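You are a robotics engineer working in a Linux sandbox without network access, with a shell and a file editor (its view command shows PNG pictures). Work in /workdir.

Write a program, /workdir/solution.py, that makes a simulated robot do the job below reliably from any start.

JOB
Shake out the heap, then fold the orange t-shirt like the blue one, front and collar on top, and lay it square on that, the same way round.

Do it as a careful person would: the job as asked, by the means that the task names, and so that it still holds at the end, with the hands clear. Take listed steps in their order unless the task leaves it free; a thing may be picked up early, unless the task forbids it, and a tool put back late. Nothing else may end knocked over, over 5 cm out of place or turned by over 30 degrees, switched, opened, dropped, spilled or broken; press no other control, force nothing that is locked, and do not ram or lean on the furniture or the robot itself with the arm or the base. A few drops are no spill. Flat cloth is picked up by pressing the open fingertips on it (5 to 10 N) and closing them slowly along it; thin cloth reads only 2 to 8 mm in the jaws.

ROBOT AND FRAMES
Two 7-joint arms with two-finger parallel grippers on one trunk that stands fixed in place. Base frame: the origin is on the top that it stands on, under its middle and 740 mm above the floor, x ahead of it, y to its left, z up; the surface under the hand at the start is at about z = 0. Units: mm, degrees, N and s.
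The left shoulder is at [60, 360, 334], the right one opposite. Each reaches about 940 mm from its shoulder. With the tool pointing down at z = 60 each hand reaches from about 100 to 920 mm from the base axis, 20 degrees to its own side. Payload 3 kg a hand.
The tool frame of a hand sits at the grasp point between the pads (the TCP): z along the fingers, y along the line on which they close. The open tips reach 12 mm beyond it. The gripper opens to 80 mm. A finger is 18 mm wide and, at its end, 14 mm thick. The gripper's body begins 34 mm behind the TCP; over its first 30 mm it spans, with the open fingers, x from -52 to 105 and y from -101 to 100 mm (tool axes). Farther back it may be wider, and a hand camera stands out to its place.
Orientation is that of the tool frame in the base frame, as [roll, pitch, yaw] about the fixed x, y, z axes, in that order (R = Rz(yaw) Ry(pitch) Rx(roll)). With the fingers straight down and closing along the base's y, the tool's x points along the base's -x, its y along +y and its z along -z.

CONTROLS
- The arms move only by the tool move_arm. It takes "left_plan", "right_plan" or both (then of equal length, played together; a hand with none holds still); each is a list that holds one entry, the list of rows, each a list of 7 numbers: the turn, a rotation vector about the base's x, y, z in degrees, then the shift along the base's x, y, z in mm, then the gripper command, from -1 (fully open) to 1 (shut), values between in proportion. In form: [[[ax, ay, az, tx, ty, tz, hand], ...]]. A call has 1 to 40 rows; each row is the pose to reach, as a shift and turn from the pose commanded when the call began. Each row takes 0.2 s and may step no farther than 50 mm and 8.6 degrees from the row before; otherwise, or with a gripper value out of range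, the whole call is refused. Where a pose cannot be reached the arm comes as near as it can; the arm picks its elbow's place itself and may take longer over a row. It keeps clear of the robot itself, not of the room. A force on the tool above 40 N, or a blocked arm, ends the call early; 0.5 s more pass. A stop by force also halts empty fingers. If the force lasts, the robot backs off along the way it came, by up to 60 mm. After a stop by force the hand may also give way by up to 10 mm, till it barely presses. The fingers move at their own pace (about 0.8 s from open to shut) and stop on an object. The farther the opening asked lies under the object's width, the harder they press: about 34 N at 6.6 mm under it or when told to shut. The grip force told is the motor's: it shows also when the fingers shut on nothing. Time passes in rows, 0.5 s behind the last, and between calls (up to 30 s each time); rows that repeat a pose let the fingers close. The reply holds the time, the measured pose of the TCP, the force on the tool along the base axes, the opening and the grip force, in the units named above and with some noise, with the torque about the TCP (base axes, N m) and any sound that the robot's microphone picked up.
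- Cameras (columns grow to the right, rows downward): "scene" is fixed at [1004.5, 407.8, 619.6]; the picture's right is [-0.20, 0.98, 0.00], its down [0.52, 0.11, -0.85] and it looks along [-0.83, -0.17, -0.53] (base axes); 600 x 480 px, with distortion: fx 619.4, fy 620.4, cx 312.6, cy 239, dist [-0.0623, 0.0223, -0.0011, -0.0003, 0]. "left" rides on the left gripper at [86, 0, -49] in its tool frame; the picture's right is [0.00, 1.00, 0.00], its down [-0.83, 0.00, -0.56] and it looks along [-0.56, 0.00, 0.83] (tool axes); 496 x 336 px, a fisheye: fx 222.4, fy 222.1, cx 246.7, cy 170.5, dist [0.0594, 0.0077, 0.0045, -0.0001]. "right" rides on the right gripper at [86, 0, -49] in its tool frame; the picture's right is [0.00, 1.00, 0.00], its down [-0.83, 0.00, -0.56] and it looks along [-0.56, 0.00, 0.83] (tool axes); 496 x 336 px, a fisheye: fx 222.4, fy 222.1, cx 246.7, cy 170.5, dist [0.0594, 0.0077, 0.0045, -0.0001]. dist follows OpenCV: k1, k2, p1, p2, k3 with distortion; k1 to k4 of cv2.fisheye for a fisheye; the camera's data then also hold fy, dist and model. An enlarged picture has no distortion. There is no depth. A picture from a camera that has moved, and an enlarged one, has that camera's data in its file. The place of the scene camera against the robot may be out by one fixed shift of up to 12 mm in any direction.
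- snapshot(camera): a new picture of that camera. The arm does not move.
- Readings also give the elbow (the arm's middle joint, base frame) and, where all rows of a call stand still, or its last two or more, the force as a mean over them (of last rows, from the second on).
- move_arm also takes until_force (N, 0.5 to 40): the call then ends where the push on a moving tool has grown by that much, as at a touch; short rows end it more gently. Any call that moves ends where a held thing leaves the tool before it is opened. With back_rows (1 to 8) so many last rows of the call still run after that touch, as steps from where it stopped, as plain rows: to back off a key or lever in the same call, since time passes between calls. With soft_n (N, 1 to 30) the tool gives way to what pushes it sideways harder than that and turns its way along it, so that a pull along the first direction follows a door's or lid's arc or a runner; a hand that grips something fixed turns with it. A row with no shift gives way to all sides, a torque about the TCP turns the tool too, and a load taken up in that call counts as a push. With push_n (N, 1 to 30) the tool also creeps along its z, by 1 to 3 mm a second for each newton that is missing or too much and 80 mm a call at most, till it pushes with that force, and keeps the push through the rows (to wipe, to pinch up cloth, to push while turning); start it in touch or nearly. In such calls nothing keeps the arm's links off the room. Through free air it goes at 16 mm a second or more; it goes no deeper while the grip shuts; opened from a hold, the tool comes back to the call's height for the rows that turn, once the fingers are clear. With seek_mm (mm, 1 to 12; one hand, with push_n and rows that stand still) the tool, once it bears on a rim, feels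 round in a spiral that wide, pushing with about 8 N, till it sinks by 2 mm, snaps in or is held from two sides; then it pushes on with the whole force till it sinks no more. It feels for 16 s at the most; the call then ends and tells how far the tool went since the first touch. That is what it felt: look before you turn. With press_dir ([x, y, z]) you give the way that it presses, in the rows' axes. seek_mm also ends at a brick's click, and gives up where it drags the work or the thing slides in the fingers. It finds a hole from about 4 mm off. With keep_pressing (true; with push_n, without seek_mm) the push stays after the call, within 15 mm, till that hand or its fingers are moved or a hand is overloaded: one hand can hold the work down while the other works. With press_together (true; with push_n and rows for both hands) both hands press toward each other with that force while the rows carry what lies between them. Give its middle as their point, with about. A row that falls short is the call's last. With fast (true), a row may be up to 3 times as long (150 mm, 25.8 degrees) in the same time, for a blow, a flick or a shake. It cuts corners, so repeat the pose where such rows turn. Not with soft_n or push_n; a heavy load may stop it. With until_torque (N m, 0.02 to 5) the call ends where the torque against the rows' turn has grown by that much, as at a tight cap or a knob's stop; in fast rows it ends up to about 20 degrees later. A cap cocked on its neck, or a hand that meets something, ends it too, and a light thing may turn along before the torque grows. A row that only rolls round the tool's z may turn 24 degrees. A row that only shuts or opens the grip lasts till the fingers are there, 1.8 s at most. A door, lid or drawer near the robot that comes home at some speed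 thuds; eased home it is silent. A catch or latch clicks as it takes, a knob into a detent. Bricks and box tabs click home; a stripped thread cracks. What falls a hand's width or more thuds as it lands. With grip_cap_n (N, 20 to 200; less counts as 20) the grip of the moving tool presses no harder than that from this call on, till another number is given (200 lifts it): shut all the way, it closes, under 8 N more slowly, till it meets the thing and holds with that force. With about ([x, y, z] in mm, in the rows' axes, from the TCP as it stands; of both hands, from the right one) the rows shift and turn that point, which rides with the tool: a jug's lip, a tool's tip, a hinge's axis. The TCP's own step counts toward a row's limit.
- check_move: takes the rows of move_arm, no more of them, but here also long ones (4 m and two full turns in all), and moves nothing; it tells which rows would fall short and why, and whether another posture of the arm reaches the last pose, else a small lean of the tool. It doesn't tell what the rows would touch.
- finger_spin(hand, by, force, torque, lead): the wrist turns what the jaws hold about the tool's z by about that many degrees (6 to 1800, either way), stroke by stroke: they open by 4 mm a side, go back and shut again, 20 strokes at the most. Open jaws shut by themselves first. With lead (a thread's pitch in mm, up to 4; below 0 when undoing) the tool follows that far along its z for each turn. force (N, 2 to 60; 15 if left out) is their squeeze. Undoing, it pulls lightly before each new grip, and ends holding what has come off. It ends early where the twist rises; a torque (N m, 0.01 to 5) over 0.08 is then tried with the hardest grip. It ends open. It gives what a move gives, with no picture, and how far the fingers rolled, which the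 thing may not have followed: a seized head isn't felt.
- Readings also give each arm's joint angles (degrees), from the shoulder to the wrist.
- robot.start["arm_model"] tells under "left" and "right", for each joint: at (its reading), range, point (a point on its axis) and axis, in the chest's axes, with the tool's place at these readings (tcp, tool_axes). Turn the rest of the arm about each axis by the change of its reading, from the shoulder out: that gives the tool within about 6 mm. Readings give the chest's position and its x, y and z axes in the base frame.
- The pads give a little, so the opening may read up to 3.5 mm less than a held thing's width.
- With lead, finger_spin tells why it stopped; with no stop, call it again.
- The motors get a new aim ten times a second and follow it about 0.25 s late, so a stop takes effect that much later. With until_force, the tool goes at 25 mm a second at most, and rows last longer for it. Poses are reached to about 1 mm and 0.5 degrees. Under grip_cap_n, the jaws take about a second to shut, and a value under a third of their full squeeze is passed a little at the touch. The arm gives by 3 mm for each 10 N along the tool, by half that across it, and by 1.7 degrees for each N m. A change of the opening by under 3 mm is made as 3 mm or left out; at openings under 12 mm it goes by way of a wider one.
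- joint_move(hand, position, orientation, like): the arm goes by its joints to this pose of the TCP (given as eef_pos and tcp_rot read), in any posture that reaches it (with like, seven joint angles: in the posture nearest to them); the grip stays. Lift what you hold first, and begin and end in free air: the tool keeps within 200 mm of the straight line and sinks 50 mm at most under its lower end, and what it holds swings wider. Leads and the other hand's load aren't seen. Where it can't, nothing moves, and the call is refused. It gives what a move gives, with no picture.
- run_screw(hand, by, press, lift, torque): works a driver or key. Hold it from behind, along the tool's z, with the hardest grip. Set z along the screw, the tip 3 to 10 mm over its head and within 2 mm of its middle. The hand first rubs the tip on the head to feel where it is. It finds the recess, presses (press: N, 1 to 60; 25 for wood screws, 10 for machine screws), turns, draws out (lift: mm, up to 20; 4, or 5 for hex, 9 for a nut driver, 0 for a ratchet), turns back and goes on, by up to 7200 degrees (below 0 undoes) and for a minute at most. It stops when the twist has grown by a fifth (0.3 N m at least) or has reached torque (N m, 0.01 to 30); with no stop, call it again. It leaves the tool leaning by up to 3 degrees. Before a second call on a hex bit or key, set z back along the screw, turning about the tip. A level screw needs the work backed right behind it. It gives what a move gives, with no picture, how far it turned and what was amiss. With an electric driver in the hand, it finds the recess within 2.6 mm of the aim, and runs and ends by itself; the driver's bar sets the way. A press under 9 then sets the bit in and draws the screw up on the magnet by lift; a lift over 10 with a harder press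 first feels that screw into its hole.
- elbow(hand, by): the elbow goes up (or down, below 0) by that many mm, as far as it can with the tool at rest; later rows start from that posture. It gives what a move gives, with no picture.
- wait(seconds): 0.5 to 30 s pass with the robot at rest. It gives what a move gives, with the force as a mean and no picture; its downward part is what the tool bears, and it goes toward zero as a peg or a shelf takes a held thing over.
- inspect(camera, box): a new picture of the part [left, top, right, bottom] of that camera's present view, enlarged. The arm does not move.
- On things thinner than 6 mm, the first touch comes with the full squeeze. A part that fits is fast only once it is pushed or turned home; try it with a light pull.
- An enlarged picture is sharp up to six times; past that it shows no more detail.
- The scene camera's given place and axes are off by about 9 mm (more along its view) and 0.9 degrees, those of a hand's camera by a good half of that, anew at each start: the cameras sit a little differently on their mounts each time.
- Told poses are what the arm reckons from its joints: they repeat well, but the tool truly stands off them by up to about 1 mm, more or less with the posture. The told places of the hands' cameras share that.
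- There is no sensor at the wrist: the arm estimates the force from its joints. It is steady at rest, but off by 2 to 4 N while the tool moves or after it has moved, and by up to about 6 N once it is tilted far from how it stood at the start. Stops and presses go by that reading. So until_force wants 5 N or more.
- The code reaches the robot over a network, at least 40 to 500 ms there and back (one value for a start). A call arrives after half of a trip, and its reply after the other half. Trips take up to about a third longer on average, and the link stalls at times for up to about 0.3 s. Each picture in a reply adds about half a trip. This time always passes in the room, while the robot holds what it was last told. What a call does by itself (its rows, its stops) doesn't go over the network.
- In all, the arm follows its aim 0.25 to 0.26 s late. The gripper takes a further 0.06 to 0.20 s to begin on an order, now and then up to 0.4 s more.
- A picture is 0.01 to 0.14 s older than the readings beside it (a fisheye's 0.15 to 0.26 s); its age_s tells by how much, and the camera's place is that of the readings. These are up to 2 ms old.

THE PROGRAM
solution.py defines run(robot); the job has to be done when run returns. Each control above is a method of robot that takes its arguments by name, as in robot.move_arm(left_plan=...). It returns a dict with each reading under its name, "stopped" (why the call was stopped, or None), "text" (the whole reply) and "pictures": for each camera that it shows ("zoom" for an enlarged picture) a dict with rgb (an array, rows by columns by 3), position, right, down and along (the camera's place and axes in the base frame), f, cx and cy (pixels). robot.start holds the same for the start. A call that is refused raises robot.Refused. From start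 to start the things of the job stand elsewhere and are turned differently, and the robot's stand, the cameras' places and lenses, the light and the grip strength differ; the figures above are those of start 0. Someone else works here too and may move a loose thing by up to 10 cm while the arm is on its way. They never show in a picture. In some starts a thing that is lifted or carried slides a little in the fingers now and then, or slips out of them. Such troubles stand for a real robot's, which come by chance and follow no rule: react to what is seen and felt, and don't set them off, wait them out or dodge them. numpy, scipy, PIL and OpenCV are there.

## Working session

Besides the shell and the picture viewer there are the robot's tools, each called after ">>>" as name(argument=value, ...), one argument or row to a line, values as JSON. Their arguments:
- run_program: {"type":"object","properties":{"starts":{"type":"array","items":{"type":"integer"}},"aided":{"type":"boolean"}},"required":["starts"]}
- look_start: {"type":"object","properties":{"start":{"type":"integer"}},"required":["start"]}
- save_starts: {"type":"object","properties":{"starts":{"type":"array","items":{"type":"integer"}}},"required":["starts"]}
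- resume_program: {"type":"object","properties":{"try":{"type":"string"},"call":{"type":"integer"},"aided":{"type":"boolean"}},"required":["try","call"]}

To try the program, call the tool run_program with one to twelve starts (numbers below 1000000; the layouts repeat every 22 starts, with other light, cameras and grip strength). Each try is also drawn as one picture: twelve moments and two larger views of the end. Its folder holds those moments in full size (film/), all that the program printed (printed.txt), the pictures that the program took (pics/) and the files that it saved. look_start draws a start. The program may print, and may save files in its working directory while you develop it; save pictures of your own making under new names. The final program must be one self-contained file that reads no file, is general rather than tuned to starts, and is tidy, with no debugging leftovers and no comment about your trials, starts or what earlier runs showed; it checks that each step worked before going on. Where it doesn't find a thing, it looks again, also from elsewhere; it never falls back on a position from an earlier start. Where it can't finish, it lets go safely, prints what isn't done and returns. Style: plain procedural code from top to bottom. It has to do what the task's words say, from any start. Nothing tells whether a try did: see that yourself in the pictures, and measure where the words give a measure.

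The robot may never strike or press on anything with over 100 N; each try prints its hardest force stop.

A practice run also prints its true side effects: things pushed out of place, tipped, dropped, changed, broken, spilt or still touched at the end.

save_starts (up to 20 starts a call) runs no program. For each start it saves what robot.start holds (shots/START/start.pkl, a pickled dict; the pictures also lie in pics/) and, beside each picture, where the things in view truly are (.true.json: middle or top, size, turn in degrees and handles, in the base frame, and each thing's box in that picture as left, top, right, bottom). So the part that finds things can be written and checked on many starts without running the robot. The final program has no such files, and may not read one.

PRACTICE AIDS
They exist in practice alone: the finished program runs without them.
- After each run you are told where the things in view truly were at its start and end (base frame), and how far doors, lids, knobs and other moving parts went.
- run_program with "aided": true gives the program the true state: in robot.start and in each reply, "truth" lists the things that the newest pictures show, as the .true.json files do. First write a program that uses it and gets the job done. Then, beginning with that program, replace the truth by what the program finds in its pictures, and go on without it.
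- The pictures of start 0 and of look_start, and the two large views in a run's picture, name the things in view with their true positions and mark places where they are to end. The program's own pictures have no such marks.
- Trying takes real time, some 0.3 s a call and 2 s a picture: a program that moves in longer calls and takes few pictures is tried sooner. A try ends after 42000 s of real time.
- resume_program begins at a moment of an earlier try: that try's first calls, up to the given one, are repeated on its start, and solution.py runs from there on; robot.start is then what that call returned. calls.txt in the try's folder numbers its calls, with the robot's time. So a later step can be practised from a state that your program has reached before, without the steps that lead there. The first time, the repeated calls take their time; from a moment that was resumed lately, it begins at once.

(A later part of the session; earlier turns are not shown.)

```bash
cd /workdir; cat dev/parts/4_*.py dev/parts/5_*.py
```

```text
# ---------------------------------------------------------------- handling cloth

def holding(hands, middle, z, angle, span):
    """Poses of shut hands that stand span apart along angle, with their cameras outward."""
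    poses = {}
    for h in hands:
        p = middle + SIDE[h] * heading(angle) * span / 2
        tilt = 10 * (len(hands) == 2) * (np.asarray(span) < 200)
        poses[h] = pose(p, np.maximum(z, height(p) + 22), angle - 90 - 90 * SIDE[h], tilt, 0)
    return poses


def descent(grips, inward, opening, levels):
    """Poses above the grips, with the jaws open and the inner finger over its grip."""
    ways = {}
    for h, grip in grips.items():
        p = flat(grip)[..., None] - np.asarray(inward)[..., None] * opening / 2
        top = np.maximum(height(flat(grip)[..., None], 25), height(2 * p - flat(grip)[..., None], 25))
        ways[h] = pose(p, top + levels, grip[..., 3:4], grip[..., 4:5], opening)
    return ways


def pinch_room(grips, inward, opening):
    return room(descent(grips, inward, opening, np.array([130, 60, 15]))).min(-1)


def check_hold(hands):
    for h in hands:
        if not 0.7 < now["reply"][h + "_opening"] < 22:
            raise RuntimeError(f"the {h} hand holds no cloth")


def pinch(grips, inward, opening, force=7):
    """Presses the open fingertips on the cloth and shuts them, the inner finger standing still."""
    ways = descent(grips, inward, opening, np.array([130, 60, 35, 24]))
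    travel({h: way[0] for h, way in ways.items()})
    go({h: way[1] for h, way in ways.items()}, 100)
    go({h: way[2:] for h, way in ways.items()})
    beside_pile = any(-20 < off_pile(flat(grip)) < 50 for grip in grips.values())
    gaps = np.array([opening] * (12 if beside_pile else 4) + [0.7 * opening, max(0.4 * opening, 12), 0, 0])
    go({h: pose(flat(grip) - inward * gaps / 2, *now[h][2:5], gaps) for h, grip in grips.items()},
       push_n=force, press_dir=[0, 0, -1])
    check_hold(grips)


def let_go(hands, toward, opening, stroke=0, climb=0):
    """Opens with one finger standing still, strokes the cloth's edge flat and rises."""
    shifts = toward * (opening * np.array([0.25] + [0.5] * 6) + stroke * np.array([0, 0, 0, 0.5, 1, 1, 1]))
    rises = np.array([0, 0, 0, climb / 2, climb, 50, 95])
    gaps = opening * np.array([0.5] + [1] * 6)
    keep = [0, 1, 2, 3, 4, 5, 6] if stroke > 20 else [0, 1, 2, 4, 5, 6] if stroke else [0, 1, 2, 5, 6]
    go({h: pose(flat(now[h]) + shifts, now[h][2] + rises, *now[h][3:5], gaps)[keep] for h in hands})


def put_down():
    """After a hitch: lowers what is still held over the table, opens the hands and lifts them clear."""
    def attempt(ways):
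        try:
            go(ways)
        except (RuntimeError, now["robot"].Refused) as hitch:
            print("while letting go:", hitch)

    note(now["robot"].wait(seconds=0.5))
    shut = [h for h in HANDS if now[h][5] < 10]
    if any(now["reply"][h + "_opening"] > 0.7 for h in shut):
        middle = np.mean([flat(now[h]) for h in shut])
        inward = unit(300 - middle) * min(over(outside(scene["table"], middle) + 120) * 1.4, 150)
        attempt({h: pose(flat(now[h]) + inward, min(now[h][2], 150), *now[h][3:5], 0) for h in shut})
        scene["shirt"] = middle + inward
    if shut:
        attempt({h: pose(flat(now[h]), *now[h][2:5], np.array([40, 40, 40])) for h in shut})
    for h in HANDS:
        if now[h][2] < 150:
            attempt({h: pose(flat(now[h]), 160, *now[h][3:6])})


# ---------------------------------------------------------------- choosing places

def awkward(h, p):
    """How hard it is for this hand to work at p."""
    near, far = abs(p - SHOULDER[h]), abs(p - SHOULDER[h].conjugate())
    return over(300 - near) + 2 * over(260 - near) + over(near - 700) + over(300 - far) + 2 * over(200 - np.real(p))


def unsound(p):
    """How bad a place is for a pinch: too near the table's edge, or on the pile's."""
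    beyond = off_pile(p)
    return 3 * over(outside(scene["table"], p) + 45) + over(np.minimum(2 * (beyond + 25), 55 - beyond))


def pair_cost(left, right):
    askew = over(abs(pair_angle(left - right) - 90) - 30)
    return awkward("left", left) + awkward("right", right) + unsound(left) + unsound(right) + 0.5 * askew


def overhang(frame, points):
    """How far these points of a cloth would lie over the table's edge or against the robot."""
    p = place((frame[0][:, None], frame[1][:, None]), np.asarray(points))
    against = over(100 - abs(p)) + sum(over(130 - abs(p - SHOULDER[h])) for h in HANDS)
    return (over(outside(scene["table"], p) + 15) + against).sum(1)


def candidates(count=30000):
    """Many places on the table, each with a direction and a number between 0 and 1."""
    draw = now["dice"].uniform
    return draw(130, 720, count) + 1j * draw(-560, 560, count), heading(draw(0, 360, count)), draw(0, 1, count)


def cheapest(cost, margin):
    """The index of the cheapest candidate that leaves the arms room (margin gives that), or None."""
    for chunk in np.argsort(cost)[:1200].reshape(-1, 60):
        spare = margin(chunk)
        if spare.max() > 6:
            return chunk[np.argmin(cost[chunk] + over(25 - spare) + 1e4 * (spare <= 6))]
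    return None


# ---------------------------------------------------------------- shaking out

def hang_and_lay(grips, inward, span, drop, cost):
    """Lifts the shirt by the grips, shakes it and lays it out behind the hands. False if there is no room.

    cost rates a lay by the frame of the cloth's free end (pointing away from the hands), the hands'
    places and the length laid flat.
    """
    hands = list(grips)
    end, away, dice = candidates()
    angle = pair_angle(away * np.where(dice < 0.5, 1j, -1j)) if span else np.full(len(end), 90.0)
    laid = drop * np.minimum(0.55 + 2 * dice % 1 * 0.8, 1)
    free_end = end + away * laid
    ends = {h: flat(p) for h, p in holding(hands, end, 0, angle, span).items()}
    costs = cost((free_end, away), ends, laid) + 5 * over(abs(angle - 90) - 70)
    costs += sum(awkward(h, p) + over(outside(scene["table"], p) + 10) for h, p in ends.items())
    costs += 2 * over(outside(scene["table"], free_end) + 60)

    first = np.mean([flat(grip) for grip in grips.values()])
    first_angle = grips[hands[0]][3] + 90 + 90 * SIDE[hands[0]]
    first_span = abs(flat(grips[hands[0]]) - flat(grips[hands[-1]]))
    top = drop + 115
    share = np.r_[0.05, 0.3, 0.55, 0.8, [1] * 14]
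    back = np.r_[[-35] * 11, np.linspace(-10, drop - 60, 6), drop]
    z = np.r_[130, np.linspace(270, top, 4), top - 45, top + 45, top - 45, top + 45, top,
              drop + 70, np.linspace(drop - 20, 50, 6), 22]
    on_pile = np.r_[[0] * 10, 1, np.linspace(1, 0.3, 6), 0]
    lift, shake, lay = slice(5), slice(5, 10), slice(10, None)

    def way(k):
        middle = free_end[k, None] - away[k, None] * np.minimum(back, laid[k, None])
        return holding(hands, first + (middle - first) * share, z + height(free_end[k, None]) * on_pile,
                       first_angle + (angle[k, None] - first_angle) * share, first_span + (span - first_span) * share)

    k = cheapest(costs, lambda k: room(way(k)).min(-1))
    if k is None:
        return False
    pinch(grips, inward, 40)
    for part, speed in ((lift, 90), (shake, 140), (lay, 48)):
        go({h: p[part] for h, p in way(k).items()}, speed)
        check_hold(hands)
    scene["shirt"] = (end[k] + free_end[k]) / 2
    scene["released"] = np.array([flat(now[h]) for h in hands])
    closing = 1j * heading(now[hands[0]][3])
    let_go(hands, closing * np.sign((closing / -away[k]).real), 32)
    return True


def tip_grip(shirt, tip):
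    """A place on the cloth just inside this point of its outline."""
    near = GRID[shirt["mask"] & (abs(GRID - tip) < 45)]
    return tip + 16 * unit(near.mean() - tip)


def pair_grips(left, right):
    return holding(HANDS, (left + right) / 2, 0, pair_angle(left - right), abs(left - right))


def pair_room(left, right, inward):
    """The margin for pinching these two places, less a little where the hands stand askew."""
    askew = abs(pair_angle(left - right) - 90)
    return min(pinch_room(pair_grips(left, right), inward, 40), 30) - askew / 20 - over(askew - 90)


def either_way(a, b):
    return np.minimum(pair_cost(a, b), pair_cost(b, a))


def lay_in_line(shirt):
    """Hangs the shirt from the tip that lies farthest from where it was last held."""
    def cost(frame, ends, laid):
        return either_way(frame[0], place(frame, -laid)) + 420 - laid + overhang(frame, [60j, -60j, -150 + 90j, -150 - 90j])

    points = shirt["edge"][0]
    far = abs(points[:, None] - scene.get("released", np.array([shirt["middle"]]))).min(1)
    far = far - unsound(points) / 3 + now["dice"].uniform(0, 4 + 30 * scene["hitches"], len(far))
    while far.max() > -1e3:
        tip = points[far.argmax()]
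        far[abs(points - tip) < 25] = -1e3
        spot, choices = tip_grip(shirt, tip), []
        for h in HANDS:
            angles = 90 + np.arange(-120, 121, 15.0)
            closing = 1j * heading(angles)
            grips = holding([h], spot + 20 * closing, 0, angles, 0)
            spare = np.minimum(pinch_room(grips, closing, 40), 30)
            k = np.argmax(spare - abs(angles - 90) / 30 + 5 * abs((closing / unit(spot - tip)).imag))
            choices.append((spare[k] - abs(spot - SHOULDER[h]) / 100, {h: grips[h][k]}, closing[k]))
        spare, grips, inward = max(choices, key=lambda c: c[0])
        if spare > 0 and hang_and_lay(grips, inward, 0, 420, cost):
            return
    raise RuntimeError("the shirt is out of reach")


def spread_by(shirt, tips, span=None):
    """Takes two far tips, one in each hand, and lays out what hangs below them. False if that cannot be done."""
    def cost(frame, ends, laid):
        hem = either_way(place(frame, -35 + 128j), place(frame, -35 - 128j))
        return hem + 290 - laid + overhang(frame, [143j, -143j, -200 + 150j, -200 - 150j])

    spots = [tip_grip(shirt, tip) for tip in tips]
    choices = [(left + 20 * inward, right + 20 * inward, inward) for left, right in (spots, spots[::-1])
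               for inward in (1j * unit(left - right), -1j * unit(left - right))]
    left, right, inward = max(choices, key=lambda c: pair_room(*c))
    span = span or min(abs(left - right) + 12, 395)
    return pair_room(left, right, inward) > 0 and hang_and_lay(pair_grips(left, right), inward, span, 290, cost)


def fold_cost(frame, ends, laid):
    """How well a shirt that lies face down in this frame can have its sleeves folded and be lifted."""
    cost = 2 * pair_cost(place(frame, -38 + 72j), place(frame, -38 - 72j)) + 0.3 * (360 - laid)
    for side in (1j, -1j):
        for p in (place(frame, -100 + 150 * side), place(frame, -100 + 185 * side)):
            cost += unsound(p) + np.minimum(awkward("left", p), awkward("right", p))
        cost += 0.3 * unsound(place(frame, -100 + 58 * side))
        cost += 0.5 * sum(height(place(frame, t + 80 * side)) for t in (-30, -100, -170))
    cost += 1e3 * (((ends["left"] - ends["right"]) / frame[1]).imag < 0)
    return cost + 10 * over(215 - laid) + overhang(frame, [-58 + 151j, -58 - 151j, -132 + 200j, -132 - 200j, 52j, -52j])


def side_cost(frame, ends, laid):
    """How well a shirt that lies in this frame can be taken by one of its sides."""
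    sides = [either_way(place(frame, 20 - laid + 125 * side), place(frame, 260 - laid + 145 * side)) for side in (1j, -1j)]
    return np.minimum(*sides) + 4 * over(330 - laid) + overhang(frame, [-58 + 151j, -58 - 151j, 0, -200 + 140j, -200 - 140j])


def lay_by_hem(corners, toward_neck, cost):
    """Lays the shirt out by its hem corners, the first in the left hand. False if that cannot be done."""
    along = unit(corners[0] - corners[1])
    inward = 1j * along * np.sign((toward_neck / (1j * along)).real)
    left, right = corners + 36 * inward + 16 * along * np.array([-1, 1])
    span = np.clip(abs(left - right) + 6, 250, 262)
    return pair_room(left, right, inward) > 0 and hang_and_lay(pair_grips(left, right), inward, span, 360, cost)


def lay_by_side(shirt, corners, toward_neck):
    """Turns the shirt by one of its sides, so that the left hand can take the first of its hem corners."""
    choices = []
    for k, corner in enumerate(corners):
        side = (corner, 1j * unit(corner - corners[1 - k]))
        side = (corner, side[1] * np.sign((toward_neck / side[1]).real))
        outward = unit(corner - corners[1 - k])
        for up in (260, 230, 200):
            start = place(side, up) - 80 * outward
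            edge = start + outward * edge_along(shirt, (start, outward), 0, 1)
            if -40 < ((edge - corner) / outward).real < 90:
                spots = [place(side, 18) - 36 * outward, edge - 36 * outward]
                inward = -1j * unit(spots[0] - spots[1]) * np.sign((outward / (1j * (spots[0] - spots[1]))).real)
                for h, (left, right) in zip(HANDS, (spots, spots[::-1])):
                    spare = pair_room(left, right, inward)
                    choices.append((pair_cost(left, right) - up / 2 + 1e3 * (spare < 0), k, h, left, right, inward))
    if not choices or min(c[0] for c in choices) > 500:
        return False
    _, k, h, left, right, inward = min(choices, key=lambda c: c[0])

    def cost(frame, ends, laid):
        hem = [ends[h], ends[h] + 250 * frame[1]][::1 - 2 * k]
        return pair_cost(*hem) + 4 * over(320 - laid) + overhang(frame, [130j, -130j, -200 + 160j, -200 - 160j])

    return hang_and_lay(pair_grips(left, right), inward, abs(left - right) + 6, 350, cost)


def recognise(shirt):
    """The frame of the flat shirt's pattern that best explains what is seen, and how well its points match."""
    pattern = mirrored(SHIRT)
    model, polygon = even_outline(pattern), np.c_[pattern.real, pattern.imag].astype("f4")

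    def score(frame):
        inside = [cv2.pointPolygonTest(polygon, (p.real, p.imag), True) for p in local(frame, shirt["edge"][0])]
        stray = np.clip((-np.array(inside) - 10) / 30, 0, 1).sum()
        print_fits = face_up(shirt) and np.exp(-abs(local(frame, shirt["print"].mean()) - PRINT_SPOT) ** 2 / 25**2)
        return matched(shirt["edge"], model, frame).sum() - stray + 30 * print_fits

    frame = max(fits(shirt["edge"], model, heading(np.arange(0, 360, 4)), 10), key=score)
    return frame, model[0], matched(shirt["edge"], model, frame)


def face_up(shirt):
    return len(shirt["print"]) * CELL**2 > 1500


def corner_near(shirt, frame, corner, outward, within):
    """The outline's outermost point near this corner of the pattern, or None."""
    points = local(frame, shirt["edge"][0])
    points = points[abs(points - corner) < within]
    return place(frame, points[np.argmax((points / outward).real)]) if len(points) else None


def ready_to_fold(shirt, frame, points, match):
    shoulders = match[(points.real > -56) & (abs(points.imag) < 135)].mean()
    sides = min(match[(abs(points.real + 200) < 22) & (side * points.imag > 0) & (abs(points.imag) < 150)].mean() for side in (1, -1))
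    grips = pair_grips(place(frame, -38 + 72j), place(frame, -38 - 72j))
    return (shoulders > 0.7 and sides > 0.25 and not face_up(shirt) and abs(np.angle(frame[1], deg=True)) < 80
            and pinch_room(grips, -frame[1], 28) > 0)


def spread_further(shirt, frame, points, match):
    """Does the most that the shirt's present state allows toward lying flat; gives the kind of step."""
    last = scene.get("step") if scene["hitches"] < 2 else None
    hem = [corner_near(shirt, frame, -300 + 143j * side, -1 + 1j * side, 110) for side in (1, -1)]
    if last and None not in hem and abs(local(frame, hem[0]) - local(frame, hem[1]) - 280j) < 55:
        hem = np.array(hem[::-1] if face_up(shirt) else hem)
        if match[points.real < -300].mean() > 0.55 or match[points.real > -56].mean() > 0.6 and last == "hem":
            if lay_by_hem(hem, frame[1], fold_cost):
                return "hem"
            if lay_by_side(shirt, hem, frame[1]):
                return "side"
            if lay_by_hem(hem[::-1], frame[1], side_cost):
                return "hem"
    sleeves = [corner_near(shirt, frame, -130 + 200j * side, 1j * side, 110) for side in (1, -1)]
    if last and last != "sleeves" and None not in sleeves and match[points.real > -190].mean() > 0.45:
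        if spread_by(shirt, sleeves, 375):
            return "sleeves"
    edge = shirt["edge"][0]
    held = edge[np.argmin(abs(edge - scene.get("released", edge)[0]))]
    near = edge[abs(edge - held) < 50]
    far = edge[np.argmax(abs(edge - held) - unsound(edge) / 4)]
    ends = [near[np.argmax(abs(near - far))], far]
    if last == "tip" and abs(ends[0] - ends[1]) > 300 and spread_by(shirt, ends):
        return "ends"
    lay_in_line(shirt)
    return "tip" if "step" in scene else "heap"
```

```bash
cd /workdir; cat dev/parts/6_*.py dev/hooks.py dev/xlib.py
```

```text
# ---------------------------------------------------------------- folding

def edge_along(shirt, frame, start, direction):
    """How far the cloth reaches from a point of the frame in this direction."""
    steps = np.arange(0, 260.0)
    on_cloth = value_at(shirt["mask"], place(frame, start + direction * steps))
    return steps[on_cloth.argmin()]


def fold_sleeve(shirt, frame, side):
    """Pinches the sleeve's edge and turns it over onto the back."""
    inward = -1j * side * frame[1]
    edge = edge_along(shirt, frame, -102, 1j * side)
    start = place(frame, -102 + 1j * side * (edge - 26))
    slack = np.hypot(edge - FOLD_LINE, height(start) - height(place(frame, -102 + 1j * side * FOLD_LINE))) - 26
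    goal = place(frame, -106 + 1j * side * (FOLD_LINE + 34 - slack))
    sweep = np.linspace(0, np.pi, 7)[1:]
    p = start + (goal - start) * (1 - np.cos(sweep)) / 2
    z = np.interp(sweep, [0, np.pi], [height(start) + 18, height(goal) + 30]) + 60 * np.sin(sweep)
    choices = []
    for h in HANDS:
        for angle in pair_angle(inward * np.array([1j, -1j])):
            grips, way = holding([h], start, 0, angle, 0), holding([h], p, z, angle, 0)
            spare = min(pinch_room(grips, inward, 28), room(way).min(), 30)
            choices.append((spare - abs(angle - 90) / 50 - abs(start - SHOULDER[h]) / 100, grips, way))
    spare, grips, way = max(choices, key=lambda c: c[0])
    if spare < -8:
        raise RuntimeError("a sleeve is out of reach")
    pinch(grips, inward, 28)
    go(way)
    check_hold(grips)
    let_go(grips, inward, 30, 8, 15)


def fold_sleeves(shirt, frame):
    """Folds both sleeves in and checks the result; gives the new view and frame."""
    points, normals = even_outline(mirrored(SHIRT))
    collar = (points.real > -40) & (abs(points.imag) < FOLD_LINE - 8)
    for attempt in range(3):
        widths = np.array([[edge_along(shirt, frame, t, 1j * side) for t in (-65, -100, -135)] for side in (1, -1)])
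        spread = widths.min(1) > 135
        if not spread.any() or attempt == 2:
            break
        for side in np.array([1, -1])[spread]:
            fold_sleeve(shirt, frame, side)
        shirt = look(shirt["middle"])
        if shirt is None:
            raise RuntimeError("the shirt is out of sight")
        frame = refine(shirt["edge"], (points[collar], normals[collar]), frame)
    if abs(widths.mean(1) - FOLD_LINE).max() > 24 or widths.max() > FOLD_LINE + 36:
        raise RuntimeError("the sleeves do not lie folded")
    return shirt, frame


def s_way(frame, base):
    """The hands' way that lays the hanging shirt in this frame: hem first, then the chest back over it."""
    along = np.array([52, 52, -46, -114, -142, -112, -42, 18, 53])
    z = np.array([410, 370, 300, 215, 170, 185, 165, 110, 40])
    origin, direction = np.asarray(frame[0])[..., None], np.asarray(frame[1])[..., None]
    return holding(HANDS, origin + direction * along, z + base, pair_angle(direction / 1j), 144)


def free_spot():
    """A frame on the bare table where the folded shirt can be laid and be fetched by one hand."""
    spot, direction, _ = candidates()
    carrier = min(HANDS, key=lambda h: abs(scene["pile"][0] - SHOULDER[h]))
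    frame = (spot, direction)
    cost = overhang(frame, 1.3 * mirrored(FOLDED)) + 3 * over(190 - off_pile(spot)) + 2 * awkward(carrier, place(frame, -60))
    cost += sum(pair_cost(place(frame, t - 72j), place(frame, t + 72j)) for t in (-140, 110))
    cost += 0.1 * abs(spot - scene["pile"][0]) + 20 * abs(direction - scene["pile"][1])
    k = cheapest(cost, lambda k: room(s_way((spot[k], direction[k]), 0)).min(-1))
    if k is None:
        raise RuntimeError("no room to fold the shirt")
    return spot[k], direction[k]


def fold_in_half(shirt, frame):
    """Lifts the shirt by its shoulders and lays it folded on the pile, or beside it if both hands cannot get there."""
    def in_reach():
        return room(s_way(scene["pile"], scene["pile_top"])).min() > 2

    spot = None if in_reach() else free_spot()
    edge = -60 + np.mean([edge_along(shirt, frame, -60 + s, 1) for s in (72j, -72j)])
    first, first_angle = place(frame, edge - 26), pair_angle(1j * frame[1])
    pinch(holding(HANDS, first, 0, first_angle, 144), -frame[1], 28)
    way = s_way(spot, 0) if spot else s_way(scene["pile"], scene["pile_top"])
    hang, angle = (flat(way["left"][0]) + flat(way["right"][0])) / 2, way["right"][0, 3]
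    back = first - frame[1] * np.array([17, 70, 110]) * np.clip((first.real - 250) / 110, 0.3, 1)
    go(holding(HANDS, np.r_[back, (back[-1] + hang) / 2, hang], height(first) + np.array([100, 220, 330, 430, 440]),
               first_angle + (angle - first_angle) * np.array([0, 0, 0.1, 0.55, 1]), 144))
    check_hold(HANDS)
    follow_pile([corrected(p) for p in snap(HANDS)])
    target = spot or scene["pile"]
    scene["shirt"] = target[0]
    go(s_way(target, 0 if spot else scene["pile_top"]))
    check_hold(HANDS)
    let_go(HANDS, target[1], 24, 48)


def folded_frame(shirt):
    """The frame of the shirt if it lies neatly folded, front up, else None."""
    if not face_up(shirt) or not 0.7 < area(shirt["mask"]) / 30000 < 1.4:
        return None
    points = shirt["edge"][0]
    turn = heading(cv2.minAreaRect(np.c_[points.real, points.imag].astype("f4"))[2]) * 1j ** np.arange(4)
    direction = turn[np.argmax(((shirt["middle"] - shirt["print"].mean()) / turn).real)]
    q = points / direction
    low, high = (np.percentile(q.real, k) + 1j * np.percentile(q.imag, k) for k in (2, 98))
    frame, size = ((low + high) / 2 * direction, direction), high - low
    filled = area(shirt["mask"]) / (size.real * size.imag)
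    print_at = local(frame, shirt["print"].mean())
    neat = abs(size.real - 194) < 25 and abs(size.imag - 172) < 25 and filled > 0.85 and abs(print_at.imag) < 22
    return frame if neat else None


def off_target(frame):
    """How far the folded shirt's corners are from where they belong."""
    corners = np.array([95 + 84j, 95 - 84j, -95 + 84j, -95 - 84j])
    miss = local(scene["pile"], place(frame, corners)) - corners
    return max(abs(miss.real).max(), abs(miss.imag).max())


def carry(shirt, frame):
    """Takes the folded shirt by the middle of its fold and lays it on the pile, collar end first."""
    start = place(frame, 42 - edge_along(shirt, frame, 0, -1))
    goal, direction = scene["pile"]
    p = np.r_[start + frame[1] * np.array([16, 76, 76]), goal + direction * np.array([95, 85, 10, -55])]
    z = np.r_[height(start) + np.array([90, 200, 240]), scene["pile_top"] + np.array([225, 164, 99, 27])]
    choices = []
    for h in HANDS:
        for first in pair_angle(frame[1] * np.array([1j, -1j])):
            for full_turn in (-360, 0, 360):
                turn = np.angle(direction / frame[1], deg=True) + full_turn
                grips = holding([h], start, 0, first, 0)
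                way = holding([h], p, z, first + turn * np.array([0, 0, 0, 1, 1, 1, 1]), 0)
                spare = min(pinch_room(grips, frame[1], 44), room(way).min(), 30)
                choices.append((spare - abs(turn) / 50, grips, way))
    spare, grips, way = max(choices, key=lambda c: c[0])
    if spare < -5:
        raise RuntimeError("the pile is out of reach")
    pinch(grips, frame[1], 44, 9)
    go(way)
    check_hold(grips)
    scene["shirt"] = goal
    let_go(grips, -direction, 44)


# ---------------------------------------------------------------- the job

def advance():
    """Looks at the shirt and does the next step. True once it lies folded on the pile."""
    shirt = look(scene["shirt"]) if scene.get("shirt") is not None else None
    if shirt is None:
        scene["shirt"] = survey(now["dice"].uniform(-12, 12) if "camera_error" in scene else 0)
        return False
    scene["shirt"] = shirt["middle"]
    frame = folded_frame(shirt) if scene.get("step") == "folded" else None
    if frame:
        if off_target(frame) < 20:
            return True
        carry(shirt, frame)
        return False
    frame, points, match = recognise(shirt)
    if scene.get("step") == "hem" and ready_to_fold(shirt, frame, points, match):
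        scene["step"] = "sleeves in"
        fold_in_half(*fold_sleeves(shirt, frame))
        scene["step"] = "folded"
    else:
        scene["step"] = spread_further(shirt, frame, points, match)
    return False


def run(robot):
    scene.clear()
    now.clear()
    scene["hitches"] = 0
    now.update(robot=robot, dice=np.random.default_rng(0))
    note(robot.start)
    done = False
    for _ in range(ROUNDS):
        try:
            done = advance()
            scene["hitches"] = 0
        except (RuntimeError, robot.Refused) as hitch:
            print("step broken off:", hitch)
            scene["hitches"] += 1
            put_down()
        if done:
            break
    if done:
        print("The orange t-shirt lies folded on the blue one.")
    else:
        print("Not done: the orange t-shirt does not lie neatly folded on the blue one.")


# ======== dev hooks
import os, time, pickle, traceback
_T0 = time.time(); _N = [0]
_DEV = "start" in os.getcwd() or os.environ.get("MOCKDIR")
LIMIT = float(os.environ.get("LIMIT", 330))
def say(*a):
    with open("log.txt", "a") as f: f.write(" ".join(map(str, a)) + "\n")
print = say
def _c(p): return f"({p.real:.0f},{p.imag:.0f})"
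def _f(fr): return _c(fr[0]) + f"@{np.angle(fr[1], deg=True):.0f}"
def _t(): return f"t={now['reply']['time']:.0f}"
def _wrap(name, after=None, before=None):
    f = globals()[name]
    def g(*a, **k):
        if before: before(*a, **k)
        r = f(*a, **k)
        if after: after(r, *a, **k)
        return r
    globals()[name] = g
_V = {}
def _save():
    if "im" in _V: cv2.imwrite(_V["name"], _V["im"][::-1, ::-1, ::-1])
def _px(p): q = (np.asarray(p) - _V["o"]) / 1.5; return np.stack([q.imag, q.real], -1).round().astype("i4")
def _poly(p, c): cv2.polylines(_V["im"], [_px(p)], True, c, 1)
def _after_follow(r, pics): _V["pic"] = pics[0]; say("   pile", _f(scene["pile"])) if len(pics) > 1 or abs(_V.get("pile", 0) - scene["pile"][0]) > 5 else 0; _V["pile"] = scene["pile"][0]
_wrap("follow_pile", _after_follow)
def _after_look(sh, p):
    _N[0] += 1
    c = sh["middle"] if sh else p
    _V["o"] = c - 300 - 300j; g = _V["o"] + 1.5 * (np.arange(400)[:, None] + 1j * np.arange(400))
    _V["im"] = np.clip(np.exp(np.nan_to_num(from_above(_V["pic"], height(g) + 4, g))) * 1.4, 0, 255).astype("u1")
    _V["name"] = f"v_{_N[0]:02d}.png"
    pickle.dump({"pic": _V["pic"], "scene": dict(scene), "truth": _V.get("truth")}, open(f"s_{_N[0]:02d}.pkl", "wb"))
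    if sh:
        for q in _px(sh["edge"][0]): cv2.circle(_V["im"], tuple(map(int, q)), 0, (0, 255, 0))
    for q in _px(even_outline(place(scene["pile"], mirrored(FOLDED)))[0][::2]): cv2.circle(_V["im"], tuple(map(int, q)), 0, (255, 255, 255))
    for t in _V.get("truth") or []:
        if "own_corners" in t:
            for k, q in enumerate(_px(flat(np.array(t["own_corners"] + [t["neck"]])))): cv2.putText(_V["im"], "o", (int(q[0]) - 4, int(q[1]) + 3), 0, 0.45, [(255, 0, 255), (255, 0, 255), (0, 0, 0), (0, 0, 0), (255, 255, 255)][k], 1)
    _save()
    say(f"L{_N[0]} {_t()} real={time.time()-_T0:.0f} call={_V.get('calls')} step={scene.get('step')}", sh and f"mid {_c(sh['middle'])} area {area(sh['mask'])/1000:.0f} print {len(sh['print'])*CELL**2:.0f} whole {sh['whole']}")
_wrap("look", _after_look)
def _after_rec(r, sh):
    fr, P, m = r
    _poly(place(fr, mirrored(SHIRT)), (80, 160, 255)); _save()
    say(f"   fit {_f(fr)} all {m.mean():.2f} hem {m[P.real<-300].mean():.2f} top {m[P.real>-190].mean():.2f} shoulders {m[(P.real>-56)&(abs(P.imag)<135)].mean():.2f}")
_wrap("recognise", _after_rec)
def _before_pinch(grips, inward, opening, force=7):
    if "im" in _V:
        for h, g in grips.items(): cv2.line(_V["im"], *[tuple(map(int, q)) for q in _px([flat(g), flat(g) - inward * opening])], (255, 255, 0) if h == "left" else (0, 255, 255), 2)
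        _save()
def _hands(hs): return " ".join(f"{h[0]}{now[h][:5].round().astype(int).tolist()} op {now['reply'][h+'_opening']}" for h in hs)
_wrap("pinch", lambda r, grips, *a, **k: say("   pinch", _t(), _hands(grips)), _before_pinch)
_wrap("let_go", None, lambda hs, *a, **k: say("   release", _t(), _hands(hs)))
_wrap("put_down", None, lambda: say("   put_down", _t(), _hands(HANDS), [l for l in now["reply"].get("text", "").split("\n") if ":" not in l[:24]]))
_wrap("survey", lambda r, *a: say("survey", _t(), r, "pile" in scene and (_f(scene["pile"]), round(scene["pile_top"]), scene["table"][1].round().tolist(), scene["camera_error"].round(1).tolist())))
_wrap("fold_sleeves", lambda r, *a: say("   widths", [[int(edge_along(*r, t, 1j * s)) for t in (-65, -100, -135)] for s in (1, -1)], _f(r[1])))
def _after_folded(r, sh):
    q = local(r or scene["pile"], sh["edge"][0])
    say("   folded", r and (_f((local(scene["pile"], r[0]), r[1] / scene["pile"][1])), round(off_target(r))), "size", round(np.ptp(q.real)), round(np.ptp(q.imag)))
    if _DEV and not os.environ.get("MOCKDIR"):
        now["robot"].inspect(camera=_V["pic"]["hand"], box=[168, 50, 328, 210])
_wrap("folded_frame", _after_folded)
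def _before_adv():
    if now["reply"]["time"] - now["robot"].start["time"] > LIMIT: raise SystemError("dev time limit")
_wrap("advance", None, _before_adv)
def _after_note(r, reply):
    for h in HANDS:
        if h + "_elbow" in reply and not os.environ.get("MOCKDIR"):
            e = np.linalg.norm(arm_balls(h, now[h])[0][len(HAND_BALLS)] - reply[h + "_elbow"])
            if e > _V.get("e", 90): _V["e"] = e + 30; say("   elbow off", h, round(e), now[h].round().tolist(), reply[h + "_joint angles"])
_wrap("note", _after_note)
_run = run
class _Spy:
    def __init__(s, r): s.r = r; s.start = r.start; s.Refused = r.Refused; _V["calls"] = 0
    def __getattr__(s, name):
        def f(**k):
            out = getattr(s.r, name)(**k); _V["calls"] += 1
            if name == "snapshot": _V["truth"] = out.get("truth")
            return out
        return f
def run(robot):
    try: _run(_Spy(robot))
    except Exception: say(traceback.format_exc()[-900:])
    say("end", _t(), f"real={time.time()-_T0:.0f}")
def like(h, p):
    w = wrist(h, p); r = length(w)[0]; az = np.angle(flat(p) - SHOULDER[h], deg=True)
    up = np.degrees(np.arcsin(w[2] / r) + np.arccos((UPPER_ARM**2 + r**2 - FOREARM**2) / (2 * UPPER_ARM * r)))
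    bend = 206.7 - np.degrees(np.arccos((UPPER_ARM**2 + FOREARM**2 - r**2) / (2 * UPPER_ARM * FOREARM)))
    return [-SIDE[h] * az, 75.4 - up, 0, bend, 0, 104.6 + up - bend, -SIDE[h] * (az - p[3])]
def st(tag, hs=HANDS):
    r = now["reply"]
    say(tag, f"t={r['time']:.1f} c={_V.get('calls')}", *[f"{h[0]}{now[h][:5].round(1).tolist()} F={r[h+'_wrist_force']} op={r[h+'_opening']}" for h in hs], r["stopped"] or "")
def jm(h, p):
    p = leaned(h, p); L = like(h, p)
    note(now["robot"].joint_move(hand=h, position=p[:3].tolist(), orientation=Rotation.from_matrix(tool_axes(p).T).as_euler("xyz", degrees=True).tolist(), like=[float(v) for v in L]))
_K = [0]
def keep(tag, ims):
    _K[0] += 1
    cv2.imwrite(f"x_{_K[0]:02d}_{tag}.png", np.hstack([cv2.resize(i, (int(i.shape[1] * 336 / i.shape[0]), 336)) for i in ims])[..., ::-1])
def views(tag, cams=("scene", "left", "right")):
    now["robot"].wait(seconds=0.5)
    keep(tag, [now["robot"].snapshot(camera=c)["pictures"][c]["rgb"] for c in cams]); st(tag)
def topv(tag, h, c, half=225, z=6):
    now["robot"].wait(seconds=0.5); r = now["robot"].snapshot(camera=h); pic = r["pictures"][h]
    g = c - half - half * 1j + (2 * half / 336) * (np.arange(336)[:, None] + 1j * np.arange(336))
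    keep(tag, [np.clip(np.exp(np.nan_to_num(from_above(pic, z, g))) * 1.4, 0, 255).astype("u1")[::-1, ::-1]])
    for t in r.get("truth") or []: say("  T", t["name"], t["centre"], t.get("yaw"), t.get("top_z"), t.get("own_corners"), t.get("neck"), t.get("lies_open"))
def start_x(robot):
    robot = _Spy(robot); now.update(robot=robot); note(robot.start)
    for h in HANDS: now[h][5] = robot.start[h + "_opening"] if robot.start[h + "_opening"] > 12 else 0
    scene.update(pile=(2000 + 0j, 1), pile_top=41, camera_error=np.zeros((2, 6)))
_go = go
def go(ways, speed=45, **o):
    _go(ways, speed, **o)
    for h, w in ways.items():
        now[h] = leaned(h, np.array(w, ndmin=2))[-1].copy()
    for h in HANDS:
        if h not in ways and h in _A: now[h] = _A[h].copy()
        _A[h] = now[h].copy()
        now["turn", h] = Rotation.from_matrix(tool_axes(now[h]).T)
_A = {}
_jm = jm
def jm(h, p): _A.pop(h, None); _jm(h, p)
def st(tag, hs=HANDS):
    r = now["reply"]
    say(tag, f"t={r['time']:.1f} c={_V.get('calls')}", *[f"{h[0]}{r[h+'_eef_pos']} F={r[h+'_wrist_force']} op={r[h+'_opening']}" for h in hs], r["stopped"] or "")
def ppinch(grips, inward, opening, z=13.4, direct=False):
    z = z + 0.15 * abs(list(grips.values())[0][4])
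    top = {h: pose(flat(g) - inward * opening / 2, z + np.array([116, 36, 9, 5, 2.5, 0]), g[3], g[4], opening) for h, g in grips.items()}
    if not direct:
        for h in grips: jm(h, top[h][0])
    go({h: w[:2] for h, w in top.items()}, 100)
    go({h: w[2:] for h, w in top.items()}); st("down", grips)
    gaps = np.r_[np.linspace(opening, 12, 5)[1:], 0, 0]
    go({h: pose(flat(g) - inward * gaps / 2, z + np.array([0, 0, 0, 0, 1, 1]), g[3], g[4], gaps) for h, g in grips.items()}); st("pinched", grips)
def run(robot):
    start_x(robot)
    try: experiment()
    except Exception: say(traceback.format_exc()[-900:])
def lp(h, p, z, yaw, lean, opening):
    """lean: complex, degrees, toward which the wrist leans"""
    p, z, yaw, lean, opening = np.broadcast_arrays(p, z, yaw, lean, opening); out = []
    for p_, z_, y_, l_, o_ in zip(*map(np.ravel, (p, z, yaw, lean, opening))):
        R = Rotation.from_rotvec(in_space(1j * l_, 0), degrees=True).as_matrix() @ tool_axes(pose(0j, 0, y_, 0, 0)).T
        side, closing, fingers = R.T
        yw = (np.angle(-flat(side), deg=True) - y_ + 180) % 360 - 180 + y_
        tilt, roll = np.degrees([-np.arcsin(side[2]), np.arctan2(closing[2], -fingers[2])])
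        out.append([np.real(p_), np.imag(p_), z_, yw, tilt, o_, roll])
    return np.array(out).reshape(*p.shape, 7)
def leaned(h, p): return p
```

```bash
cd /workdir; cat dev/e12.py dev/e13.py dev/dry.py dev/kin.py dev/mock2.py
```

```text
def both(*pts):
    y = {h: S[h][1] for h in HANDS}
    return {h: [pose(x, y[h], z) for x, z in pts] for h in HANDS}


def iron(h, d, n=55):
    p, d = S[h][:2].copy(), unit(d)
    return [pose(*(p + 6 * d), gap=12), pose(*(p + 12 * d), gap=24), pose(), pose(*(p + 35 * d)), pose(*(p + n * d)), pose(z=80), pose(z=140)]


def run(robot):
    begin(robot)
    grab("left", (545, 177), (0, -1), 28)
    swing("left", np.array([540, 46]), 60, 28)
    let_go("left", (0, -1), 30, 8)
    grab("right", (545, -173), (0, 1), 28)
    swing("right", np.array([540, -44]), 60, 32)
    let_go("right", (0, 1), 30, 8)
    look([460, 0], "sl", "left")
    go({"left": [PARK["left"]]}, 100)
    grab2({"left": (626, 68), "right": (626, -66)}, (-1, 0), 28)
    go(both((585, 100), (520, 220), (420, 330), (380, 440)))
    log("hang", robot.inspect(camera="scene", box=[0, 100, 400, 420]))
    go(both((300, 410), (300, 370), (400, 300), (470, 215), (500, 170)))
    log("mid", robot.inspect(camera="scene", box=[0, 160, 400, 480]))
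    go(both((470, 185), (400, 165), (340, 110), (305, 40)))
    log("end")
    go({h: iron(h, (-1, 0), 60) + [pose(330)] for h in HANDS})
    look([460, 0], "half", "left")
    robot.inspect(camera="scene", box=[0, 300, 240, 480])
def run(robot):
    begin(robot)
    X = 2
    c, f = np.array([584.0, 299]), unit([0.087, 0.996])
    h = "left"
    if X == 2:
        grab(h, (458, 10), (-1, 0), 44, force=9)
        y0 = S[h][3]
        go({h: [pose(400, 10, 90), pose(340, 10, 200), pose(z=250), pose(*(c - f * 95), 250, y0 + 85)]})
        log("hang", robot.inspect(camera="scene", box=[0, 160, 400, 480]))
        go({h: [pose(*(c - f * 85), 205), pose(*(c - f * 10), 140), pose(*(c + f * 55), 68)]})
        log("laid")
        p = S[h][:2].copy()
        go({h: [pose(*(p + f * 10), gap=20), pose(*(p + f * 22), gap=44), pose(), pose(z=100), pose(z=180)]})
    look([560, 290], "done", "left")
    robot.inspect(camera="left", box=[148, 40, 348, 200])
# dry run of solution.py (an experiment) with a robot that only follows; reports IK trouble
import sys,os,pickle,json,numpy as np,shutil
from scipy.spatial.transform import Rotation as Rot
sys.path.insert(0,'/workdir/dev'); import kin
class Refused(Exception): pass
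class Dry:
    Refused=Refused
    def __init__(s,i,say):
        s.start=pickle.load(open(f'/workdir/shots/{i}/start.pkl','rb')); s.say=say
        s.r=dict(s.start); s.r['pictures']={}; s.q={h:s.start[h+'_joint angles'] for h in ('left','right')}; s.n=0
    def gaps(s,Q,n,bad=''):
        g=gp=999
        for i in range(n):
            sp=[kin.spheres(h,Q[h][i] if h in Q else s.q[h]) for h in ('left','right')]
            g=min(g,kin.gap(*sp)); gp=min(gp,kin.gap(sp[0],kin.POLE),kin.gap(sp[1],kin.POLE))
        if bad or g<5 or gp<10: s.say(f'!! call {s.n} gap {g:.0f} pole {gp:.0f}',bad)
    def move_arm(s,left_plan=None,right_plan=None,fast=False,**kw):
        n=None; Q={}; s.n+=1; bad=''
        assert not(fast and 'push_n' in kw)
        for h,p in (('left',left_plan),('right',right_plan)):
            if p is None: continue
            json.dumps([p,fast,kw])
            a=np.array(p[0]); assert 1<=len(a)<=40 and a.shape[1]==7 and n in (None,len(a)); n=len(a)
            assert np.abs(a[:,6]).max()<=1,a[:,6]
            b=np.vstack([np.zeros(7),a]); k=3 if fast else 1
            assert np.linalg.norm(np.diff(b[:,3:6],axis=0),axis=1).max()<=50*k,'step'
            R=Rot.from_rotvec(b[:,:3],degrees=True)
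            assert np.degrees((R[1:]*R[:-1].inv()).magnitude()).max()<=8.6*k,'turn'
            Q[h]=[]; R0=Rot.from_euler('xyz',s.r[h+'_tcp_rot'],degrees=True)
            for i in range(n):
                s.q[h],e,ea,mg=kin.ik(h,np.array(s.r[h+'_eef_pos'])+a[i,3:6],(R[i+1]*R0).as_matrix(),s.q[h],9); Q[h].append(s.q[h])
                if e>3 or ea>2: bad=f' REACH {h} row {i} {np.round(np.array(s.r[h+"_eef_pos"])+a[i,3:6])} e={e:.0f} {ea:.0f} q={np.round(s.q[h])}'
            s.r[h+'_eef_pos']=[round(float(v),1) for v in np.array(s.r[h+'_eef_pos'])+a[-1,3:6]]
            s.r[h+'_tcp_rot']=list((R[-1]*R0).as_euler('xyz',degrees=True))
            s.r[h+'_opening']=max(4,40*(1-a[-1,6])); s.r[h+'_joint angles']=list(s.q[h])
        s.gaps(Q,n,bad)
        s.r['time']=round(s.r['time']+.2*n+.7,1); s.r['stopped']=None
        return dict(s.r)
    def joint_move(s,hand,position,orientation,like):
        json.dumps([position,orientation,like]); s.n+=1
        q,e,ea,mg=kin.ik(hand,np.array(position),Rot.from_euler('xyz',orientation,degrees=True).as_matrix(),like,30)
        s.gaps({hand:np.linspace(s.q[hand],q,10)},10,f' JM REACH {hand} {np.round(position)} {e:.0f} {ea:.0f} {np.round(q)}' if e>3 or ea>2 else '')
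        s.q[hand]=q; s.r[hand+'_eef_pos']=[round(v,1) for v in position]; s.r[hand+'_tcp_rot']=orientation; s.r[hand+'_joint angles']=list(q)
        s.r['time']=round(s.r['time']+2.4,1); s.r['stopped']=None
        return dict(s.r)
    def wait(s,seconds): s.r['time']+=seconds+.3; return dict(s.r)
    def snapshot(s,camera): return {'pictures':{camera:s.start['pictures'][camera]}}
    def inspect(s,camera,box): return {'pictures':{'zoom':s.start['pictures'][camera]}}
if __name__=='__main__':
    d='/tmp/mock/dry'; shutil.rmtree(d,ignore_errors=True); os.makedirs(d); os.chdir(d); os.environ['MOCKDIR']=d
    G={}; exec(compile(open('/workdir/solution.py').read(),'solution.py','exec'),G)
    G['run'](Dry(int(sys.argv[1]) if len(sys.argv)>1 else 10,G['say']))
    for l in open('log.txt'):
        if not l.startswith(('down','pinched')): print(l.rstrip()[:150])
import numpy as np, pickle
from scipy.spatial.transform import Rotation as Rot
AM=pickle.load(open('/workdir/shots/0/start.pkl','rb'))['arm_model']
def rodr(a,t):
    K=np.array([[0,-a[2],a[1]],[a[2],0,-a[0]],[-a[1],a[0],0]]); return np.eye(3)+np.sin(t)*K+(1-np.cos(t))*K@K
def fk(h,q):
    m=AM[h]; R=np.eye(3); p=np.array([0,0,334.]); P=[];A=[]
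    for j in range(7):
        a=np.array(m['axis'][j]);a=a/np.linalg.norm(a); c=np.array(m['point'][j])
        P.append(R@c+p);A.append(R@a)
        r=rodr(a,np.radians(q[j]-m['at'][j])); p=p+R@(c-r@c); R=R@r
    return R@np.array(m['tcp'])+p, R@np.array(m['tool_axes']).T, np.array(P), np.array(A)
def ik(h,x,R,q,it=30):
    q=np.array(q,float); rg=np.array(AM[h]['range']); mid=rg.mean(1); half=(rg[:,1]-rg[:,0])/2
    for k in range(it):
        t,M,P,A=fk(h,q)
        e=np.r_[(x-t)/300,Rot.from_matrix(R@M.T).as_rotvec()]
        J=np.vstack([np.cross(A,t-P).T/300,A.T])
        s=(q-mid)/half
        w=np.where(np.abs(s)>.995,.02,1)
        Jw=J*w; Ji=Jw.T@np.linalg.inv(Jw@Jw.T+1e-4*np.eye(6))
        g=-.15*s**5*3; g[6]=0; g[2]-=.05*s[2]
        g=g*(k<it-4)
        d=w*(Ji@e)+(np.eye(7)-np.linalg.pinv(J,1e-2)@J)@g
        d=d/max(1,np.abs(d).max()/.3)
        q=np.clip(q+np.degrees(d),rg[:,0],rg[:,1])
    t,M,P,A=fk(h,q)
    return q,np.linalg.norm(x-t),np.degrees(Rot.from_matrix(R@M.T).magnitude()),np.min(np.minimum(q-rg[:,0],rg[:,1]-q))
HB=np.array([[0,y,z,r] for y in (-70,-35,0,35,70) for z,r in((-68,36),)]+[[86,0,-52,27],[50,0,-70,20],[0,0,-120,50],[0,0,-165,52],[0,0,-207,58],[0,0,-245,52],[0,0,-15,12],[0,30,-15,20],[0,-30,-15,20]],float)
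def spheres(h,q):
    t,M,P,A=fk(h,q)
    s=[np.c_[t+HB[:,:3]@M.T,HB[:,3]]]
    for a,b,r in((P[3],P[4],66),(P[1],P[2],68)):
        s.append(np.c_[a+(b-a)*np.linspace(0,1,7)[:,None],np.full(7,r)])
    s.append([[*P[0][:2],z,78] for z in (60,150,240)])
    return np.vstack(s)
def gap(a,b): return (np.linalg.norm(a[:,None,:3]-b[None,:,:3],axis=2)-a[:,None,3]-b[None,:,3]).min()
POLE=np.array([[0,0,z,55 if z<130 else 25] for z in range(30,900,30)],float)
import sys,os,pickle,json,numpy as np,cv2,shutil
from scipy.spatial.transform import Rotation as Rot
sys.path.insert(0,'/workdir/dev'); sys.path.insert(0,'/workdir'); import kin, cal
L=int(sys.argv[1]); FACE=int(sys.argv[2]) if len(sys.argv)>2 else 0
d=f'/tmp/mock/{L}_{FACE}'; shutil.rmtree(d,ignore_errors=True); os.makedirs(d); os.chdir(d); os.environ['MOCKDIR']=d; os.environ['LIMIT']='450'
G={}; exec(compile(open('/workdir/solution.py').read(),'solution.py','exec'),G)
SC=pickle.load(open('/workdir/dev/scenes.pkl','rb'))[L]
place,mirrored,flat,unit=G['place'],G['mirrored'],G['flat'],G['unit']
class Refused(Exception): pass
C={'poly':SC['heap']+np.exp(1j*np.arange(14)*np.pi/7)*np.tile([105,80],7),'daisy':None}
def dense(p): return np.concatenate([np.linspace(a,b,12) for a,b in zip(p,np.roll(p,-1))])
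class M:
    Refused=Refused
    def __init__(s,i):
        s.start=pickle.load(open(f'/workdir/shots/{i}/start.pkl','rb'))
        s.r=dict(s.start); s.r['pictures']={}; s.q={h:s.start[h+'_joint angles'] for h in ('left','right')}; s.n=0; s.sv=cal.survey(i); s.worst=[999,999]
    def move_arm(s,left_plan=None,right_plan=None,fast=False,**kw):
        n=None; Q={}; s.n+=1; bad=''
        assert not(fast and 'push_n' in kw)
        for h,p in (('left',left_plan),('right',right_plan)):
            if p is None: continue
            json.dumps([p,fast,kw])
            a=np.array(p[0]); assert 1<=len(a)<=40 and a.shape[1]==7 and n in (None,len(a)); n=len(a)
            assert np.abs(a[:,6]).max()<=1,a[:,6]
            b=np.vstack([np.zeros(7),a]); k=3 if fast else 1
            assert np.linalg.norm(np.diff(b[:,3:6],axis=0),axis=1).max()<=50*k,'step'
            R=Rot.from_rotvec(b[:,:3],degrees=True)
            assert np.degrees((R[1:]*R[:-1].inv()).magnitude()).max()<=8.6*k,'turn'
            Q[h]=[]; R0=Rot.from_euler('xyz',s.r[h+'_tcp_rot'],degrees=True)
            for i in range(n):
                s.q[h],e,ea,mg=kin.ik(h,np.array(s.r[h+'_eef_pos'])+a[i,3:6],(R[i+1]*R0).as_matrix(),s.q[h],9); Q[h].append(s.q[h])
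                if e>3 or ea>2: bad=f' REACH {h} row {i} {np.round(np.array(s.r[h+"_eef_pos"])+a[i,3:6])} e={e:.0f} {ea:.0f} q={np.round(s.q[h])}'
            s.r[h+'_eef_pos']=[round(float(v),1) for v in np.array(s.r[h+'_eef_pos'])+a[-1,3:6]]
            if 'push_n' in kw: s.r[h+'_eef_pos'][2]-=7
            s.r[h+'_tcp_rot']=list((R[-1]*Rot.from_euler('xyz',s.r[h+'_tcp_rot'],degrees=True)).as_euler('xyz',degrees=True))
            s.r[h+'_opening']=max(4,40*(1-a[-1,6]))
        g=gp=999
        for i in range(n):
            sp=[kin.spheres(h,Q[h][i] if h in Q else s.q[h]) for h in ('left','right')]
            for k,h in enumerate(('left','right')):
                if kin.gap(sp[k],kin.POLE)<gp: info=(h,i,np.round(Q[h][i] if h in Q else s.q[h]),sp[k][np.argmin([kin.gap(b[None],kin.POLE) for b in sp[k]])].round(),sp[k][11].round())
            g=min(g,kin.gap(*sp)); gp=min(gp,kin.gap(sp[0],kin.POLE),kin.gap(sp[1],kin.POLE))
        if bad or g<5 or gp<10: G['say'](f'!! call {s.n} gap {g:.0f} pole {gp:.0f}',bad,info)
        s.r['time']=round(s.r['time']+.2*n+.8,1); s.r['stopped']=None
        return dict(s.r)
    def wait(s,seconds): s.r['time']+=seconds+.3; return dict(s.r)
    def snapshot(s,camera):
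        s.r['time']+=.4
        for k,(h,p) in enumerate(s.sv):
            if h==camera: s.sv.pop(k); return {'pictures':{camera:p}}
        p=dict(s.start['pictures'][camera]); R=Rot.from_euler('xyz',s.r[camera+'_tcp_rot'],degrees=True)
        p['position']=list(np.array(s.r[camera+'_eef_pos'])+R.apply([86,0,-49]));p['right']=R.apply([0,1,0]);p['down']=R.apply([-.828,0,-.561]);p['along']=R.apply([-.561,0,.828])
        from lib0 import project
        q=G['corrected']({**p,'hand':camera})
        im=np.zeros_like(p['rgb']); im[:]=(130,90,55)
        def fill(poly,z,c):
            u,v,_=project(q,G['in_space'](poly,z)); cv2.fillPoly(im,[(np.c_[u,v]*16).astype('i4')],c,cv2.LINE_8,4)
        fill(dense(place(SC['pile'],mirrored(G['FOLDED']))),35,(55,75,95))
        P=dense(C['poly']); fill(P,G['height'](P)+4,(150,78,48))
        if C['daisy'] is not None: P=C['daisy']+43*np.exp(1j*np.arange(20)*np.pi/10); fill(P,G['height'](P)+4,(160,150,135))
        p['rgb']=im
        return {'pictures':{camera:p}}
lg=G['let_go']
def let_go(hands,toward,opening,stroke=0,climb=0):
    now,scene=G['now'],G['scene']; P=[flat(now[h]) for h in hands]; m=np.mean(P); caller=sys._getframe(1); name=caller.f_code.co_name; v=caller.f_locals
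    S=dense(mirrored(G['SHIRT'])); C['daisy']=None
    if name=='hang_and_lay':
        a=v['away'][v['k']]; laid=v['laid'][v['k']]
        if len(hands)==1: C['poly']=place((m,a),np.array([-15+12j,-15-12j,300-80j,min(laid,395)-50j,340+10j,350+70j]))
        elif v['drop']==350:
            u=caller.f_back.f_locals; ph=flat(now[u['h']]); d=unit(2*m-2*ph); org=ph-18*d-36*a+143*a+372*d; fr=(org,d)
            C['poly']=place(fr,S.real+1j*np.clip(S.imag,-176,176)); C['fr']=fr
            heldside=np.sign((-a/d).imag)   # +1: held corner is on the frame's left
            if (heldside>0)!=(u['k']==0): C['daisy']=place(fr,-145)
        elif v['drop']<330:
            fr=(m+a*(min(laid,270)-372),-a); C['poly']=place(fr,np.minimum(S.real,min(laid,270)-362)+1j*S.imag); C['chir']=FACE
            if FACE: C['daisy']=place(fr,-150)
        else:
            fr=(m+a*(laid-15),a); C['poly']=place(fr,np.maximum(S.real,-laid-15)+1j*np.clip(S.imag,-176,176)); C['fr']=fr
            good=v['cost'].__name__=='fold_cost'; natural=((P[0]-P[1])/a).imag>0
            if good!=natural: C['daisy']=place(fr,-145)
    elif name=='fold_sleeve':
        q=G['local'](C['fr'],C['poly']); lim=86+np.maximum(-q.real-150,0)*.25; s=v['side']; C['poly']=place(C['fr'],q.real+1j*s*np.minimum(q.imag*s,lim))
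    else:
        fr=v['target'] if name=='fold_in_half' else scene['pile']; C['poly']=place(fr,mirrored([88,97+48j,82+84j,-96+82j,-96])); C['daisy']=place(fr,-48)
    lg(hands,toward,opening,stroke,climb)
G['let_go']=let_go
G['run'](M(L)); print(open('log.txt').read())
```

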